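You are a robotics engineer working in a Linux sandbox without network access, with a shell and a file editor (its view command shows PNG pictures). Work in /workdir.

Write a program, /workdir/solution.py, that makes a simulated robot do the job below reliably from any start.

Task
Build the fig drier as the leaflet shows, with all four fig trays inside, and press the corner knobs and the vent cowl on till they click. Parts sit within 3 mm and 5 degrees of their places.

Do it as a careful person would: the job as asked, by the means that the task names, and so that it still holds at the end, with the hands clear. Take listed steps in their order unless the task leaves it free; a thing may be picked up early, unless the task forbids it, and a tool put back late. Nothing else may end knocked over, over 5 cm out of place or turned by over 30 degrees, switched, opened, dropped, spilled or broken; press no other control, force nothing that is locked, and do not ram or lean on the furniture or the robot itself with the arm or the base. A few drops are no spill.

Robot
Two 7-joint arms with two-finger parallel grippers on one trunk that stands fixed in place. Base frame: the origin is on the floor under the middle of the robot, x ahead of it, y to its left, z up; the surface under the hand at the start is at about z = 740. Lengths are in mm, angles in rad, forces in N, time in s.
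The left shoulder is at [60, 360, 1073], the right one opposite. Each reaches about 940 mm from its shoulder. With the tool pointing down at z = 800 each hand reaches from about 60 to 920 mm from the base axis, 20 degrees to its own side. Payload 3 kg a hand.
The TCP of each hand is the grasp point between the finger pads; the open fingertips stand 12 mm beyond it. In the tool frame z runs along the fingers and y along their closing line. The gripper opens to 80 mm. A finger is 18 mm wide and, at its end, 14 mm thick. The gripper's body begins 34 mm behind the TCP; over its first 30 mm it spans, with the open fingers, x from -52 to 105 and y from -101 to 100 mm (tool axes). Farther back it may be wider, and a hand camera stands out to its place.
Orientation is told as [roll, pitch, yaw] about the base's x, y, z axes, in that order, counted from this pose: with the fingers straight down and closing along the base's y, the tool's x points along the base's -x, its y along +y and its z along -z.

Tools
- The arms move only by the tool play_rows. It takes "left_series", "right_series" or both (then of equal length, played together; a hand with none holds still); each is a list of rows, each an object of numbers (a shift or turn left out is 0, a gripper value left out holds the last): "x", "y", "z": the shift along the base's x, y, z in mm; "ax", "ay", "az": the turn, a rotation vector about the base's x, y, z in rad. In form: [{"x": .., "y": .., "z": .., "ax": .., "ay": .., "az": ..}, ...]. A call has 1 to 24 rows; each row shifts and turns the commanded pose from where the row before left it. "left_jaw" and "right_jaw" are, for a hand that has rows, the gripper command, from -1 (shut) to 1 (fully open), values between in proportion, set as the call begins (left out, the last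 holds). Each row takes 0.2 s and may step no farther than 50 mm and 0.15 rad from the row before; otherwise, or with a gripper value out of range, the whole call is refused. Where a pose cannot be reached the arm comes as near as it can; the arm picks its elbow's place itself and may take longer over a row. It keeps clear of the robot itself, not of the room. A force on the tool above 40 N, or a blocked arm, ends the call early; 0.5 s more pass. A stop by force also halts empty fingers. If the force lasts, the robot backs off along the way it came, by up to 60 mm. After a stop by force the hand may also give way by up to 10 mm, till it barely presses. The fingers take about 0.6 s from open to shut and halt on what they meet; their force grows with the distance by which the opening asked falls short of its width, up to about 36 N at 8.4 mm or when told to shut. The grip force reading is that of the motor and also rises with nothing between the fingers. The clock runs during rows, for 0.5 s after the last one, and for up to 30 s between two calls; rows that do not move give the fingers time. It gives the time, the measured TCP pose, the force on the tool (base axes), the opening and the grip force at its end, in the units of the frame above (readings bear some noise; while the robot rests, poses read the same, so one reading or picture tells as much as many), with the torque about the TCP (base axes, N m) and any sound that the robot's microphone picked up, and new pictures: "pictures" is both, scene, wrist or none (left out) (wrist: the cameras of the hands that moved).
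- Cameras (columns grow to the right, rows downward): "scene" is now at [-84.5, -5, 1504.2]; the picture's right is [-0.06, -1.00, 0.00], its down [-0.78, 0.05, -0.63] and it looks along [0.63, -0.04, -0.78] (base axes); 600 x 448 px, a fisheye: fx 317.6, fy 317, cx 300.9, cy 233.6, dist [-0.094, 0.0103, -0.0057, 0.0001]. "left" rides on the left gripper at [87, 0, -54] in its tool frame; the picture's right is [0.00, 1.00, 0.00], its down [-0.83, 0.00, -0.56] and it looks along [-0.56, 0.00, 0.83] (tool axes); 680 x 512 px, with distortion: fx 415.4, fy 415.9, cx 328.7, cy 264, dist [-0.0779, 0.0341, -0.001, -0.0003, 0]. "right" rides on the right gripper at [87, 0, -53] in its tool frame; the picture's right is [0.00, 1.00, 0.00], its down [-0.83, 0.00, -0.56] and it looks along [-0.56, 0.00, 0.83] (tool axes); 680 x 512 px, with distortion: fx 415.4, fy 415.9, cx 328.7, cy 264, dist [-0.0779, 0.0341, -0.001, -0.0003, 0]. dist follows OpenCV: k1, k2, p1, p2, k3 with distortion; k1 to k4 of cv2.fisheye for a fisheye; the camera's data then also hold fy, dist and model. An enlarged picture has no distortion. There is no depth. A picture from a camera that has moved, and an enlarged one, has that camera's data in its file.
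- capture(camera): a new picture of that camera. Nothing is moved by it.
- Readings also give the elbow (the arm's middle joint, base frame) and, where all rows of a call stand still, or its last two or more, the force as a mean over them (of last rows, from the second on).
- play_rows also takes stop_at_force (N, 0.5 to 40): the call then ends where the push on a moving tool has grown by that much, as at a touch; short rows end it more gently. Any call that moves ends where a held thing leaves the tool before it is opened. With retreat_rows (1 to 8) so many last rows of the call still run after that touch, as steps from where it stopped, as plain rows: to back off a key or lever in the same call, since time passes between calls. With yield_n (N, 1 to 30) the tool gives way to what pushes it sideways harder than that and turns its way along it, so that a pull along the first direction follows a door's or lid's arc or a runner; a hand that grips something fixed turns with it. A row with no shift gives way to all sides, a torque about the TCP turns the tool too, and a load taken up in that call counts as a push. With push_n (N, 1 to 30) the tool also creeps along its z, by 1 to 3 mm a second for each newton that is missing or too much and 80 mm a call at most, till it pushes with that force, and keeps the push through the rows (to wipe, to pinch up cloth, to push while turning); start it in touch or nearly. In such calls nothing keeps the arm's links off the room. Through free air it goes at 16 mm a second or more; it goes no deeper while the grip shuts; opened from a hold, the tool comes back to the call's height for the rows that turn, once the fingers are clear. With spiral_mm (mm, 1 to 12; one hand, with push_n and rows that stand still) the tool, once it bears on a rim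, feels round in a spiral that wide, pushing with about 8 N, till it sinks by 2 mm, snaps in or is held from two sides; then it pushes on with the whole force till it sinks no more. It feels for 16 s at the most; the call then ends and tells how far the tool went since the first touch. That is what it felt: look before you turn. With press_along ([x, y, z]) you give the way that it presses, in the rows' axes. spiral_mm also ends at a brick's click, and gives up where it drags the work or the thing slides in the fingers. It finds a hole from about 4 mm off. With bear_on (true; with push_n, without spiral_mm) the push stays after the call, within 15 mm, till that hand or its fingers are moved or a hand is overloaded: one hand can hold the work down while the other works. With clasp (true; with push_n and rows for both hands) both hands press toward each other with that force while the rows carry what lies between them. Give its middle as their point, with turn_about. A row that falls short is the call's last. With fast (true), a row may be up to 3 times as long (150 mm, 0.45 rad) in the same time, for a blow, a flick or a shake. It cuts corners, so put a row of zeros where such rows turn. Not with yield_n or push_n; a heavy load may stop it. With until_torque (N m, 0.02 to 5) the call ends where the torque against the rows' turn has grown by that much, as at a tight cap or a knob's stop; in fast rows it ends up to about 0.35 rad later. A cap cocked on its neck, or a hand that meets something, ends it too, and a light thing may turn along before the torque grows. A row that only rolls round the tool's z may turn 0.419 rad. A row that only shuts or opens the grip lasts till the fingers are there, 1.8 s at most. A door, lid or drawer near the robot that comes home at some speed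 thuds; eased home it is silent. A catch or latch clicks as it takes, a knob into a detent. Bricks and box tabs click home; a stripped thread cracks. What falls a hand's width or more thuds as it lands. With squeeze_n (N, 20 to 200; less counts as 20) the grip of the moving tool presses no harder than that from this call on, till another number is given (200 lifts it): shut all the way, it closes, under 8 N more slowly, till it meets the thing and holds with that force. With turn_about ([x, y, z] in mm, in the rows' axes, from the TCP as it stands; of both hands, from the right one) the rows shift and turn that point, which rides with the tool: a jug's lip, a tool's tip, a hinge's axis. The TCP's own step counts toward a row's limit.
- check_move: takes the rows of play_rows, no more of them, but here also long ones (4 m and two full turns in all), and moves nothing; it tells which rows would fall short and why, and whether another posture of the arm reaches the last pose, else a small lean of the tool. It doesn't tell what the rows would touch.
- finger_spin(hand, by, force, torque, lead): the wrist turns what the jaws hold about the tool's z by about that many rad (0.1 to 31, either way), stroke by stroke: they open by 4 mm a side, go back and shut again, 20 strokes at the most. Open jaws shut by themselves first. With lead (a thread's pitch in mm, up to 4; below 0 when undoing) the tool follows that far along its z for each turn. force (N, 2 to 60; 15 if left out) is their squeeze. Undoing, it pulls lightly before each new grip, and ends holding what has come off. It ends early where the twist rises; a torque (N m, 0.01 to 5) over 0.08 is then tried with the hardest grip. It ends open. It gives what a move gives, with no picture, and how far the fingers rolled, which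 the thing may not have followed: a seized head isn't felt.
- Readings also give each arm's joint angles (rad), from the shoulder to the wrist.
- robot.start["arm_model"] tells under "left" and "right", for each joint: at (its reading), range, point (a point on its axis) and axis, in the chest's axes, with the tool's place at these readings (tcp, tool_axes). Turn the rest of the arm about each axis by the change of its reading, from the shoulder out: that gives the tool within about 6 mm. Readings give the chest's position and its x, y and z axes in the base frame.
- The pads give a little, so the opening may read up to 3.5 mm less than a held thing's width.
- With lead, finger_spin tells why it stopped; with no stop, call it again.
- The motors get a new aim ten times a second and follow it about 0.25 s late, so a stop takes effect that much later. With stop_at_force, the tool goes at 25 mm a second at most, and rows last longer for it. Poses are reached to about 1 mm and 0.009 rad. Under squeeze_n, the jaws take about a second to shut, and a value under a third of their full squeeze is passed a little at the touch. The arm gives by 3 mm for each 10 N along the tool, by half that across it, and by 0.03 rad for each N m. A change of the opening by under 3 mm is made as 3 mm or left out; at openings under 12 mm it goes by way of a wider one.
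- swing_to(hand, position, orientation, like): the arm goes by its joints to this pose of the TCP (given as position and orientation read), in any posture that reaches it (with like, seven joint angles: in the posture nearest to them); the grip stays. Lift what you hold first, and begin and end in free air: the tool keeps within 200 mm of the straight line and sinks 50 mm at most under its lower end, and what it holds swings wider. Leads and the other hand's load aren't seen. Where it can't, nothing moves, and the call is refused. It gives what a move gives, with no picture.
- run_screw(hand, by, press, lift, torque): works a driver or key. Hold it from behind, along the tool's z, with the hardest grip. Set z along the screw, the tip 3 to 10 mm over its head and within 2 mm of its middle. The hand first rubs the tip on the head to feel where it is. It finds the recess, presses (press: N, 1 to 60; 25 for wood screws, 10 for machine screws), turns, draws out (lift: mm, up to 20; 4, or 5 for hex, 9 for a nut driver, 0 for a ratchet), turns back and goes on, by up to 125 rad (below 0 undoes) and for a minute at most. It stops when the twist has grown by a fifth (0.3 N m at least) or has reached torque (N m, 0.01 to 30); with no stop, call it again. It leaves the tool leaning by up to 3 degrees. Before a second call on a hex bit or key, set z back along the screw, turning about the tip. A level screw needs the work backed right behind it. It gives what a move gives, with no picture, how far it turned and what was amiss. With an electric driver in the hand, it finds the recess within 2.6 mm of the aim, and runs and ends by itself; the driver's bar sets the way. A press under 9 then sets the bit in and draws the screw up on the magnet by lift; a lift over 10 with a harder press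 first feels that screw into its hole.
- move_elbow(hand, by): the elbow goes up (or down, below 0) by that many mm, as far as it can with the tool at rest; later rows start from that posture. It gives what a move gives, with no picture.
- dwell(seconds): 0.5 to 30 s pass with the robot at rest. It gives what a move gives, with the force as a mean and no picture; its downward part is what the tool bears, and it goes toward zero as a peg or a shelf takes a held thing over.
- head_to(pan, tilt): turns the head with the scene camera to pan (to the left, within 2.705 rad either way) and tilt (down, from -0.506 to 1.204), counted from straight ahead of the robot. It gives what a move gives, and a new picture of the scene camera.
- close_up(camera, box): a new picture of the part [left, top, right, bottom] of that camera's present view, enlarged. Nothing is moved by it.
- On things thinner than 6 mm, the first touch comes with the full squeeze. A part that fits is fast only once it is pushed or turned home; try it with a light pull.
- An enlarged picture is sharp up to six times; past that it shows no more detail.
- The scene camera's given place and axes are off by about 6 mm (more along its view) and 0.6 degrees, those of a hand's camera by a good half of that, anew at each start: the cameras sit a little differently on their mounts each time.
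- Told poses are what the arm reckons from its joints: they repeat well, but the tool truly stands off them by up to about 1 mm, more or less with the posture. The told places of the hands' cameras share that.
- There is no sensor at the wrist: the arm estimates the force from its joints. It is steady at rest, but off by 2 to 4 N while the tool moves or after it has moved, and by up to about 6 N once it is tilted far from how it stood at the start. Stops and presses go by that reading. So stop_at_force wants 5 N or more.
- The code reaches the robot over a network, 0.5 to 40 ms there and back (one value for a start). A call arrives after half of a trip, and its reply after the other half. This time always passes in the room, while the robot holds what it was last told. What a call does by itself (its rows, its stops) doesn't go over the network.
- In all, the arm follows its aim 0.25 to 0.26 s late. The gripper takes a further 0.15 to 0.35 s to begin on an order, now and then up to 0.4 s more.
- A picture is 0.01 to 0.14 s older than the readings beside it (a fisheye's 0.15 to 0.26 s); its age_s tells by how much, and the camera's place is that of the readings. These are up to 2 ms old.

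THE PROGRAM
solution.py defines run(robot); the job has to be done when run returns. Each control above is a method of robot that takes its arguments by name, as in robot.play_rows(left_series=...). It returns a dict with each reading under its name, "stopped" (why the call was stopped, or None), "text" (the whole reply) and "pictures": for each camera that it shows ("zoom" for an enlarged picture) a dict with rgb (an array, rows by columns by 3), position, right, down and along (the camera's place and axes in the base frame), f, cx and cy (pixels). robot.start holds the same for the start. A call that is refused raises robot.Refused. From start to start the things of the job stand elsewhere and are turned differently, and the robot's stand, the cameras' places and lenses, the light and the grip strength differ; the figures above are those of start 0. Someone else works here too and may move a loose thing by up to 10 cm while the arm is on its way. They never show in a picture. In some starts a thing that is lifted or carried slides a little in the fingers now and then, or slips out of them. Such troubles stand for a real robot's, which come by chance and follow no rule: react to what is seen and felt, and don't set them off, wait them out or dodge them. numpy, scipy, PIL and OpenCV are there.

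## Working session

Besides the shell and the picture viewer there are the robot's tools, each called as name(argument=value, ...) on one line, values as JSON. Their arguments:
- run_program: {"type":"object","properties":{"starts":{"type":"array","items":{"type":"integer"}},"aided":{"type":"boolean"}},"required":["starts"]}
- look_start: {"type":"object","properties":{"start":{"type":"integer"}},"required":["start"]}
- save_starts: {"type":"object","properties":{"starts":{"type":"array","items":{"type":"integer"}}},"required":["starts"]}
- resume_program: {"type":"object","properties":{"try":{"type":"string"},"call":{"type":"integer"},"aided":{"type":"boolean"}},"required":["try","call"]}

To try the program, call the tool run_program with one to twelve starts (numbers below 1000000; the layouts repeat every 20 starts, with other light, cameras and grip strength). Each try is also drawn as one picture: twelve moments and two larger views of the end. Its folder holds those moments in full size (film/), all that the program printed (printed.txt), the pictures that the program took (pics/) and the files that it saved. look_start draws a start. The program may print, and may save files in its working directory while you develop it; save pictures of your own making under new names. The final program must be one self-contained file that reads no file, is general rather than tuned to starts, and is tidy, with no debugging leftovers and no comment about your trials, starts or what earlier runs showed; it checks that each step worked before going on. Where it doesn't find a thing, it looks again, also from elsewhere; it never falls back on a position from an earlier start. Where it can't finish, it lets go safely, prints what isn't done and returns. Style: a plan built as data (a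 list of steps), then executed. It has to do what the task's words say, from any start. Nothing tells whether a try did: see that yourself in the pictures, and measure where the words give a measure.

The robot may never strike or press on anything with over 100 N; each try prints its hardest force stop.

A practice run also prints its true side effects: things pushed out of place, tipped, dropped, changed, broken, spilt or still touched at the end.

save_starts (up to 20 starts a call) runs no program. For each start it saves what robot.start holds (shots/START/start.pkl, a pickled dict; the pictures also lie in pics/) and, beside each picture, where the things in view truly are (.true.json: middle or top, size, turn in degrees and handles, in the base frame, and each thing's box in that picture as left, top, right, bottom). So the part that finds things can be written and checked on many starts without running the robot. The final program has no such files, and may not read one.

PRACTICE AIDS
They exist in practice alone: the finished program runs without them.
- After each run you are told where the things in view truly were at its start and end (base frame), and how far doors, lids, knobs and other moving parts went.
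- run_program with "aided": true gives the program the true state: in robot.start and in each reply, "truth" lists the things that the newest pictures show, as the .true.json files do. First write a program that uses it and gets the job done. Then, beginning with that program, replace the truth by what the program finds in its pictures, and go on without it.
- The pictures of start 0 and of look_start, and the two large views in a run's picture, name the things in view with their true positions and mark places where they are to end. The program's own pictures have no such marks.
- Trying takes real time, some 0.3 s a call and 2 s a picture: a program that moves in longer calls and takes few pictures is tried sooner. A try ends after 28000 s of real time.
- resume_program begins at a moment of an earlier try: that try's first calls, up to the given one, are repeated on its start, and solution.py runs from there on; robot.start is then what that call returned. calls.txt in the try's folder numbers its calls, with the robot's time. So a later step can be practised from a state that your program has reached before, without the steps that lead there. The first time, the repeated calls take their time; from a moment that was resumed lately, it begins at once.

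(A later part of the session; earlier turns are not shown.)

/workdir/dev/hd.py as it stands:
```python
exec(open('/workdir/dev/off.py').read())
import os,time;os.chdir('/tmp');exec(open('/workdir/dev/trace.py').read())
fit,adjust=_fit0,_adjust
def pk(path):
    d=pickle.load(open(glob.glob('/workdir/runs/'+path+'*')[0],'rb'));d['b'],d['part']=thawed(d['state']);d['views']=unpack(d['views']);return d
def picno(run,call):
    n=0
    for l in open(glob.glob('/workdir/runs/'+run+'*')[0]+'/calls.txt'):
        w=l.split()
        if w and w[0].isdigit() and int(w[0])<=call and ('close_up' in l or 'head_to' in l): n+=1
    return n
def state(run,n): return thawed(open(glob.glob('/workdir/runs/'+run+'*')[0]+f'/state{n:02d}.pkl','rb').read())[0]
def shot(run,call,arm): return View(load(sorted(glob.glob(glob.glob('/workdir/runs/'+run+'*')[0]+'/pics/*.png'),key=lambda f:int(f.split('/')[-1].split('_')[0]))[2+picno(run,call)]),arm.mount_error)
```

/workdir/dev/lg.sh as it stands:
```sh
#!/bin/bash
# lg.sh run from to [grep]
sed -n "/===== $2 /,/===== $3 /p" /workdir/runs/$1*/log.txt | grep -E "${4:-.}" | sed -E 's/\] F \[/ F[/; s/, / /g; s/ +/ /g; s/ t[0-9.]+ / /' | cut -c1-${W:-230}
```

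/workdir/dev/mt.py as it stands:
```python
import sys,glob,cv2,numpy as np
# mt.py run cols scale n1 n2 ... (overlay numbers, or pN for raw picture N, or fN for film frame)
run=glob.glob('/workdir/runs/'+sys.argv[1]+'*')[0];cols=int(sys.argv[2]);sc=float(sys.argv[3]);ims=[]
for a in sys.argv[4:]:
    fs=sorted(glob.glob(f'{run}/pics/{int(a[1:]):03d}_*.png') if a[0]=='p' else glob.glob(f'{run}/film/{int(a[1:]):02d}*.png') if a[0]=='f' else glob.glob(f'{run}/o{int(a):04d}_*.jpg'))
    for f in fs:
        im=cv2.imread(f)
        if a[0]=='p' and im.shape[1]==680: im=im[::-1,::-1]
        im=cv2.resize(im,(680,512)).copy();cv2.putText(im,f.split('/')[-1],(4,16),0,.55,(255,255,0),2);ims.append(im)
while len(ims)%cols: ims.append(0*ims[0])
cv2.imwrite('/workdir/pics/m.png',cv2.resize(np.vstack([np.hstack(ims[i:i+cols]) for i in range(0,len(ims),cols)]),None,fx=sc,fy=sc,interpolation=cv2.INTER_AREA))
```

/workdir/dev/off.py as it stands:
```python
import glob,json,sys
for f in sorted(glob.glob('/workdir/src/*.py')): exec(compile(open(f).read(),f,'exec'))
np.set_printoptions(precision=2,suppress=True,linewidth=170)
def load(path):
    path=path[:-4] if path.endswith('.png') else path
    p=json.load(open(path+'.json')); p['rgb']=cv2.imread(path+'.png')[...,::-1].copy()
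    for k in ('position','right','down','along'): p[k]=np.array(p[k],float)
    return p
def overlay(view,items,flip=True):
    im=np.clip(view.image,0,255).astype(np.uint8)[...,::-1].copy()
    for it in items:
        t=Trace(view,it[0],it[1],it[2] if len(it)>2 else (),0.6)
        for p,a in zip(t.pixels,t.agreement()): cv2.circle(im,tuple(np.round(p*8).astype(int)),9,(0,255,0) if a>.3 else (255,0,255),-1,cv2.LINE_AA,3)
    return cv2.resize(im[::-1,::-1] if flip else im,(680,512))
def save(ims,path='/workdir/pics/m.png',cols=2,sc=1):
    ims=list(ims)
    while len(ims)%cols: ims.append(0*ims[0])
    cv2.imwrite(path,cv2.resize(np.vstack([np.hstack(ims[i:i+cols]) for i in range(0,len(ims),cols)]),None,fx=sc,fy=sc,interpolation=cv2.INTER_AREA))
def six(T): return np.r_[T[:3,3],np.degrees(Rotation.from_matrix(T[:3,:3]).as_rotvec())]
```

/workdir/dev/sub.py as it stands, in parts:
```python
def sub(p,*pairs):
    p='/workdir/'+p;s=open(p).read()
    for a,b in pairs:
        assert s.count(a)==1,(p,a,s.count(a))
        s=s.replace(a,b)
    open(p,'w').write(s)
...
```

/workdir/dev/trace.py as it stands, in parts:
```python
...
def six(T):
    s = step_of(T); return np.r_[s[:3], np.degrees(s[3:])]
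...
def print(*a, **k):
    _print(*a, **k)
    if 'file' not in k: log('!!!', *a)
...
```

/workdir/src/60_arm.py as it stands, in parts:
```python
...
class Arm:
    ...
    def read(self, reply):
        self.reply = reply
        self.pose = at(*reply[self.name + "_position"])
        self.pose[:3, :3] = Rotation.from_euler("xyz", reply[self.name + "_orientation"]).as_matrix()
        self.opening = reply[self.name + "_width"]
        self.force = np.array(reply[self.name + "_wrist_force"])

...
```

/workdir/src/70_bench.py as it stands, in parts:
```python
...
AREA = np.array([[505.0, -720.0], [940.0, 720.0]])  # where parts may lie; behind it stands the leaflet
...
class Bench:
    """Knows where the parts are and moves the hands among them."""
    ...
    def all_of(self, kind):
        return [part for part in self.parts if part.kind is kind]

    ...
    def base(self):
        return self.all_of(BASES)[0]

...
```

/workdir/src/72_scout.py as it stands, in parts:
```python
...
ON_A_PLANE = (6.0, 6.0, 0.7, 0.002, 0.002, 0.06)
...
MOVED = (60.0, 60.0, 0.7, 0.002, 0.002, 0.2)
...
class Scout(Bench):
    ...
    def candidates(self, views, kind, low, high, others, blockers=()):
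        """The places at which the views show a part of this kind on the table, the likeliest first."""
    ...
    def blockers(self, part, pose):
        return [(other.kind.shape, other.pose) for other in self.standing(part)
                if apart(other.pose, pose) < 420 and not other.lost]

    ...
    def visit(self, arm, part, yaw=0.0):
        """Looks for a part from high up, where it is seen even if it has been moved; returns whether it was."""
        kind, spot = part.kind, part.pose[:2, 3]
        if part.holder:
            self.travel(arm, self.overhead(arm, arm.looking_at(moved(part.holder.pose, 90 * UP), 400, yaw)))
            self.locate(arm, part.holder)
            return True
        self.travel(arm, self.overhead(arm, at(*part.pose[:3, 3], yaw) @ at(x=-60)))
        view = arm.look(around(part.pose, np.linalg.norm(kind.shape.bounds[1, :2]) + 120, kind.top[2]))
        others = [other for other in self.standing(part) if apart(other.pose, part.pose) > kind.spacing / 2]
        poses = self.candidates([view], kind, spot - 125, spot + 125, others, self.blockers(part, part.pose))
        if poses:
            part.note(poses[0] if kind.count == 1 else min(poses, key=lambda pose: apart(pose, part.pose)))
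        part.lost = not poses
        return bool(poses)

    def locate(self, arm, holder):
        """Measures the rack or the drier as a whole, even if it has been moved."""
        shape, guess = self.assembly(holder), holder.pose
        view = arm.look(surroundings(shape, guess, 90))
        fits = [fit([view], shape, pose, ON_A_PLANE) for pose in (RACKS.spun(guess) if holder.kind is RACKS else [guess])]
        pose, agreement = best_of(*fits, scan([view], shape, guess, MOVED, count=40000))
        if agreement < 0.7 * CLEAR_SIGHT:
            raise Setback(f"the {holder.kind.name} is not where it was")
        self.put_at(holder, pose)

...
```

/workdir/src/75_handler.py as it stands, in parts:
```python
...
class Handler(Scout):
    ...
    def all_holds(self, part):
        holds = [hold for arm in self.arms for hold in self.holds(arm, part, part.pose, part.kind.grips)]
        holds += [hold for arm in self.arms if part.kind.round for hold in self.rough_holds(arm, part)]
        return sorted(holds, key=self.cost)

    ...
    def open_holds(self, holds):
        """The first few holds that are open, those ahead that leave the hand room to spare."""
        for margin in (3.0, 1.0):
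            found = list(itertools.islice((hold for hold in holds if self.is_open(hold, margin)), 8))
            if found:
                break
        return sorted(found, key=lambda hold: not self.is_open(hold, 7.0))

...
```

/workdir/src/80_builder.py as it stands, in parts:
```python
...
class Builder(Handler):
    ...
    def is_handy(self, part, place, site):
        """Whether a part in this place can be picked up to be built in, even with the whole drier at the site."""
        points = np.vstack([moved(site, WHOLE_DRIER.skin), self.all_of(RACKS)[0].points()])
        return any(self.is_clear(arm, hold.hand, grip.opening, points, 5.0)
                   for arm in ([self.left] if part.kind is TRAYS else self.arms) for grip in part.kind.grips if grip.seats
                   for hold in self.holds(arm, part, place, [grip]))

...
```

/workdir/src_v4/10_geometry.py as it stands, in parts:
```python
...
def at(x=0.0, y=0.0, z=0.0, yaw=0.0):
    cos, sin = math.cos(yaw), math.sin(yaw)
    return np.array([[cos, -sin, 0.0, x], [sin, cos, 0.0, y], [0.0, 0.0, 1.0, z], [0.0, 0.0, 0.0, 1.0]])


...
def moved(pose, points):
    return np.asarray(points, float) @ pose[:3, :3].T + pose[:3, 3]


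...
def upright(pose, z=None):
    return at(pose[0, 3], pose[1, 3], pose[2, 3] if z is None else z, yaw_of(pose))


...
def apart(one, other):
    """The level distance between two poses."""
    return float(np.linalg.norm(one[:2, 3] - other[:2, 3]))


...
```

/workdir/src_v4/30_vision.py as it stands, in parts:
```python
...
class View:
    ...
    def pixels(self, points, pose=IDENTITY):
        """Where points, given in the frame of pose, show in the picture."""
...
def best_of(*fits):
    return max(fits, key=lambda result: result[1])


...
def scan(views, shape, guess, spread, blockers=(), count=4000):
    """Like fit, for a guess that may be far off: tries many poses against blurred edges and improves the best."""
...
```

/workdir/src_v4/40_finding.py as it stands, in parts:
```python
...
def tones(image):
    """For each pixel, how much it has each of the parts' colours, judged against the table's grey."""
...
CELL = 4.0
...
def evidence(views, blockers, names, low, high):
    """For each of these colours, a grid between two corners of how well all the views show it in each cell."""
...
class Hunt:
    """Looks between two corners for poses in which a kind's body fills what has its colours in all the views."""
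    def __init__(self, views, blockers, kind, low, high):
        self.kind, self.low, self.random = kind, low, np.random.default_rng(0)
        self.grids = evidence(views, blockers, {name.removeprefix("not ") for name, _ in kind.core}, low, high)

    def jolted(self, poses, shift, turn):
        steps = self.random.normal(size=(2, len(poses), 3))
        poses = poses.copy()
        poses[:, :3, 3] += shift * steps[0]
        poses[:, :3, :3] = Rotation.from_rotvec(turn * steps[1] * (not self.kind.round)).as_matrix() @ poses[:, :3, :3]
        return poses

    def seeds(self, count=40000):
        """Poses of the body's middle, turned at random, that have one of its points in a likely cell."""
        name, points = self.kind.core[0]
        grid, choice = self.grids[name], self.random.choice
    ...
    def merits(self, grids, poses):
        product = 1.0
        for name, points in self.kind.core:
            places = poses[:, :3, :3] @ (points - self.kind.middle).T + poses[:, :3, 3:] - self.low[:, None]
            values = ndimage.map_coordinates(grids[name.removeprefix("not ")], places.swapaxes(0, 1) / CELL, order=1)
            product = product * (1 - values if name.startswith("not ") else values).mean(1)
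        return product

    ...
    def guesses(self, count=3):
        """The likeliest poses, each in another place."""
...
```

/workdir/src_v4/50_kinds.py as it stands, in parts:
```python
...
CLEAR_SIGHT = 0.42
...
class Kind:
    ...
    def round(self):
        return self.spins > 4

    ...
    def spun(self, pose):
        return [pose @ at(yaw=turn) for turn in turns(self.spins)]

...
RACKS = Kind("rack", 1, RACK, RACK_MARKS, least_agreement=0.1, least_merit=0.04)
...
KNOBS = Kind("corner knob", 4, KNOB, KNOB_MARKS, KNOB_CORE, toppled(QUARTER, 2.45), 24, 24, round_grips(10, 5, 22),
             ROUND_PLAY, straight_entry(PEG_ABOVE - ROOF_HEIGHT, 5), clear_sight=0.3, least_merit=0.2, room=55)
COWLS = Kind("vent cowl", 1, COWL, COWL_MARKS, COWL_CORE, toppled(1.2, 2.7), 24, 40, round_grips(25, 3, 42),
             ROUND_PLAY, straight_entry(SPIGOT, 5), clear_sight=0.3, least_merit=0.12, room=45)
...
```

```bash
cd /workdir && python3 - <<'E'
exec(open('dev/sub.py').read())
sub('src/40_finding.py',("""        self.grids = evidence(views, blockers, {name.removeprefix("not ") for name, _ in kind.core}, low, high)
""","""        self.grids = evidence(views, blockers, {name.removeprefix("not ") for name, _ in kind.core}, low, high)
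        for grid in self.grids.values():
            grid *= self.is_borne(grid.shape, blockers)

    def is_borne(self, counts, blockers):
        \"\"\"For each cell, whether it is near enough to the table or to a known part for the body to rest on that.\"\"\"
        tops, size = np.ones(counts[:2]), np.linalg.norm(np.ptp(self.kind.shape.bounds, axis=0)) / CELL
        for shape, pose in blockers:
            cells = np.clip((moved(pose, shape.skin) - self.low) / CELL, 0, np.subtract(counts, 1)).astype(int)
            np.maximum.at(tops, (cells[:, 0], cells[:, 1]), cells[:, 2])
        return np.arange(counts[2]) < ndimage.maximum_filter(tops, round(size))[..., None] + size
"""))
sub('src/72_scout.py',("""        poses = self.candidates([view], kind, spot - 125, spot + 125, others, self.blockers(part, part.pose))
""","""        blockers = self.blockers(part, part.pose)
        poses = self.candidates([view], kind, spot - 125, spot + 125, others, blockers)
        if kind is COWLS:  # from above it may have just the table's colour
            pose, agreement = scan([view], kind.shape, part.pose, MOVED, blockers, count=40000)
            poses = [upright(pose)] if agreement > 1.2 * CLEAR_SIGHT else poses
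"""),
("""        fits = [fit([view], shape, pose, ON_A_PLANE) for pose in (RACKS.spun(guess) if holder.kind is RACKS else [guess])]
        pose, agreement = best_of(*fits, scan([view], shape, guess, MOVED, count=40000))
""","""        guesses = RACKS.spun(guess) if holder.kind is RACKS else [guess]
        guesses += [scan([view], shape, guess, spread, count=40000)[0] for spread in (np.divide(MOVED, 2), MOVED)]
        pose, agreement = best_of(*(method([view], shape, pose, ON_A_PLANE) for pose in guesses for method in (fit, scan)))
"""))
E
ls runs/036_start24/hunt* | head -3; cat > /tmp/t2.py <<'E'
exec(open('/workdir/dev/hd.py').read())
for f in sorted(glob.glob('/workdir/runs/036_start24/hunt05*'))[:1]:
    d=pk(f[14:]); b,part,views=d['b'],d['part'],d['views']; spot=d['point'][:2]
    low,high=np.maximum(spot-260,AREA[0]-60),np.minimum(spot+260,AREA[1]+60)
    h=Hunt(views,b.blockers(part,at(*spot)),part.kind,np.r_[low,b.table_z-CELL],np.r_[high,b.table_z+310])
    for g in h.guesses(5): print(moved(g,part.kind.middle), h.merits(h.grids,(g@at(*part.kind.middle))[None]))
    print('true',h.merits(h.grids,at(601,-443,758)[None]))
    ims=[]
    for v in views:
        im=v.image[...,::-1].astype(np.uint8).copy(); m=(v.tones['metal']*255).astype(np.uint8)
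        c=v.pixels([[601,-443,758]])[0].astype(int); x0,y0=np.clip(c-60,0,None)
        ims+=[cv2.resize(x[y0:y0+120,x0:x0+120],(240,240)) for x in (im,np.dstack([m]*3))]
    save(ims,cols=6)
E
python3 /tmp/t2.py
```

```text
runs/036_start24/hunt0095.pkl
runs/036_start24/hunt0546.pkl
runs/036_start24/hunt0588.pkl
[ 458.25 -694.28  797.91] [0.51]
[ 848.29 -253.47  777.99] [0.48]
[ 757.38 -232.09  773.83] [0.47]
[ 847.81 -389.71  776.89] [0.45]
[ 848.3  -340.54  775.58] [0.45]
true [0.16]
```

View /workdir/pics/m.png

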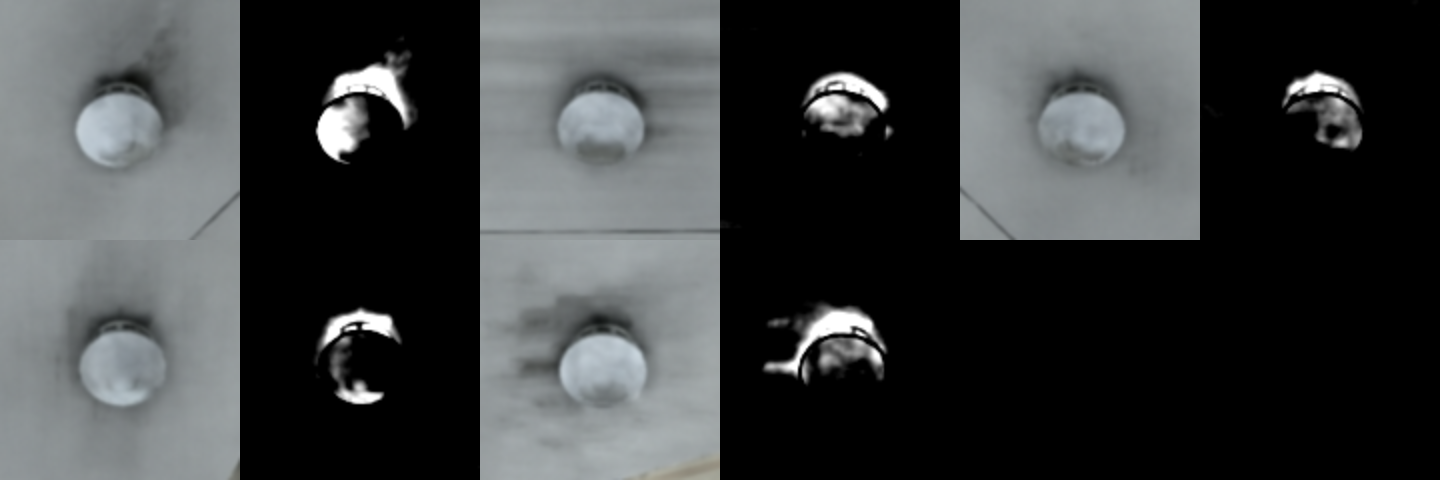

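```bash
cd /workdir && grep -l "inspect vent cowl True" runs/*/log.txt; grep -h "inspect vent cowl True" runs/*/log.txt | cut -c1-170; ls runs/*/hunt*.pkl | wc -l; du -sh runs; df -h /workdir | tail -1
```

```text
runs/036_start24/log.txt
942 !!! inspect vent cowl True q [49.6 36.9 36.0 32.6] mid [973.0 459.0 850.6] tilt 92 true [601.0, -443.0] z740.0 yaw9.0 tilt0 10s
965 !!! inspect vent cowl True q [50.1 48.0 37.6 35.6] mid [988.6 193.6 766.4] tilt 88 true [601.0, -443.0] z740.0 yaw9.0 tilt0 8s
120
5.4G	runs
/dev/vda        252G  6.9G   75G   9% /
```

```bash
cd /workdir && W=170 dev/lg.sh 036_start32 4 10 "grip|=====|!!!" ; cat > /tmp/t3.py <<'E'
exec(open('/workdir/dev/hd.py').read())
Bench.can_go=lambda *a:True
for n in (4,8):
    b=state('036_start32',n); k=min(b.all_of(KNOBS),key=lambda p:apart(p.pose,at(855,-142))); print(n,six(k.pose),six(b.all_of(RACKS)[0].pose),six(b.base.pose))
    H=b.all_holds(k); O=b.open_holds(H); print(len(H),[(h.arm.name,six(h.hand).round(),h.grip.rough is not None) for h in O][:3], b.is_handy(k,k.pose,b.base.pose))
E
python3 /tmp/t3.py; grep -E "^(55[3-6]|563) " runs/036_start32/log.txt | cut -c1-220; grep -n "rough" runs/036_start32/log.txt | head -3
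```

```text
92 ===== 4 clear a place to build at 207s
127 !!! inspect fig tray True q [52.9 52.9 28.2 27.7] mid [593.5 -30.2 748.4] tilt 0 true [594.0 -31.0] z740.0 yaw-84.0 tilt0 29s
133 grip left fig tray 1 tilt 0.00
154 ===== 5 peg the nearer side frame into the base 320s
160 grip right side frame 0 tilt 0.00
182 ===== 6 draw the base within reach 358s
189 grip right side frame 7 tilt 0.10
207 ===== 7 peg the other side frame into the base 409s
213 grip right side frame 1 tilt 0.00
234 ===== 8 bring out the parts that the drier would hide 444s
234 ===== 9 slide the back screen down 446s
240 grip right fly screen 0 tilt 0.00
262 ===== 10 slide fig tray 1 in 495s
4 [ 853.91 -141.77  739.9     0.      0.    171.73] [ 826.68 -251.62  736.59    0.      0.     89.88] [790.     1.44 740.79   0.     0.    89.46]
315 [] False
8 [ 853.91 -141.77  739.9     0.      0.    171.73] [ 835.52 -255.08  737.53   -0.17   -0.02   90.13] [653.66  -7.59 739.32   0.06  -0.13  88.15]
315 [] False
553   fit candidates<visit KNOB q=0.63 [854.3 -141.7 739.9 -0.0 0.0 -96.5] d [6.2 0.1 -0.0 -0.0 0.0 -0.0] true [855.0, -142.0] z740.0 yaw-80.0 tilt0
554 set_jaws<pick r t824.3 2 [0. 0. 0.] -> [840.2, -204.4, 972.5] [-0.002, 0.002, 1.569] F [-0.9, 1.7, -1.2] w 34.3  
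555 cross<travel r t826.1 6 [ 5.5 64.4  5.7] -> [846.4, -139.8, 978.1] [-0.192, -0.051, 1.571] F [-0.4, 2.2, -2.3] w 34.3  
556 cross<travel r t827.7 5 [  -0.7   -0.2 -183.9] -> [845.7, -139.5, 794.0] [-0.196, -0.051, 1.581] F [1.1, 1.2, -2.0] w 34.3  
556   grip right corner knob rough  tilt 0.20
563 feel<close_on r t833.4 7 [  5.    1.4 -25.5] -> [856.5, -137.3, 782.3] [-0.217, -0.061, 1.569] F [-1.4, 1.1, -1.6] w 34.3 STOP stopped in row 7 (right hand): the arm was blocked (forearm on something outside); the co
568:556   grip right corner knob rough  tilt 0.20
585:571   grip right corner knob rough  tilt 0.20
608:595   grip right corner knob rough  tilt 0.20
```

```bash
cd /workdir && ls runs/036_start32/film; python3 dev/mt.py 036_start32 2 1.1 f9 f10
```

```text
00_0s.png
01_39s.png
02_68s.png
03_107s.png
04_159s.png
05_236s.png
06_297s.png
07_415s.png
08_575s.png
09_750s.png
10_835s.png
11_958s.png
```

View /workdir/pics/m.png

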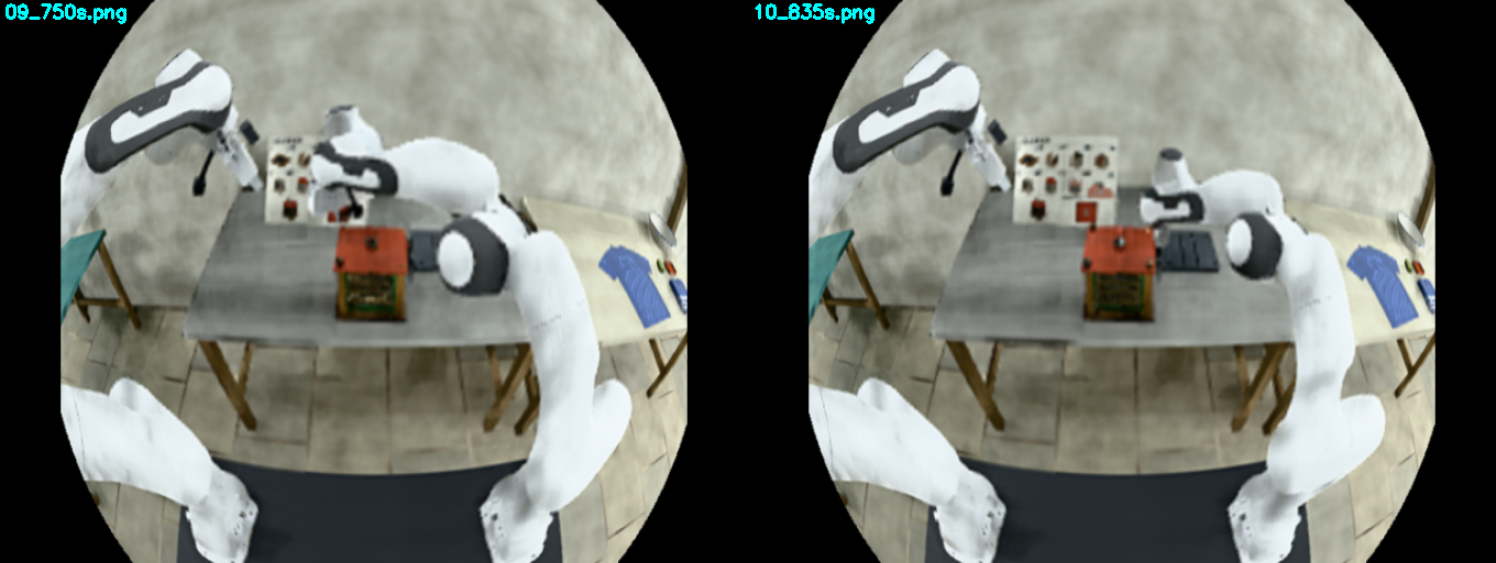

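```bash
cd /workdir && wc -l src/*.py && ls dev runs | head -100
```

```text
   103 src/10_geometry.py
   164 src/20_shapes.py
   194 src/30_vision.py
   217 src/40_finding.py
   174 src/50_kinds.py
   191 src/60_arm.py
   132 src/70_bench.py
   292 src/72_scout.py
   220 src/75_handler.py
   401 src/80_builder.py
    45 src/90_plan.py
  2133 total
dev:
base0.py
c1.py
cal.pkl
cw.py
e1.py
exp.py
f1.py
hd.py
k1.py
kin.py
km.py
layouts.py
lc.sh
lg.sh
m1.py
m2.py
m3.py
map.py
meas.py
mk.sh
mont.py
mt.py
mx.sh
n1.py
n2.py
n3.py
names.py
o1.py
o2.py
o3.py
off.py
r1.py
r2.py
r3.py
r4.py
sub.py
sum.sh
table.py
trace.py
x_pinch.py

runs:
002_start1
003_start0
004_start0
005_start0
006_start0
007_start0
007_start1
007_start10
007_start12
007_start17
007_start9
008_start10
009_start0
010_start0
011_start0
012_start0
013_start0
014_start0
015_start0
015_start1
015_start2
015_start3
015_start4
015_start5
015_start6
015_start7
016_start5
017_start2
017_start8
018_start8
019_start8
020_start8
021_start8
022_start10
022_start11
022_start12
022_start13
022_start2
022_start9
023_start13
024_start13
025_start13
026_start13
027_start13
028_start10
028_start12
028_start14
028_start2
028_start9
029_start14
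030_start10
031_start10
032_start10
033_start10
033_start12
033_start15
033_start16
```

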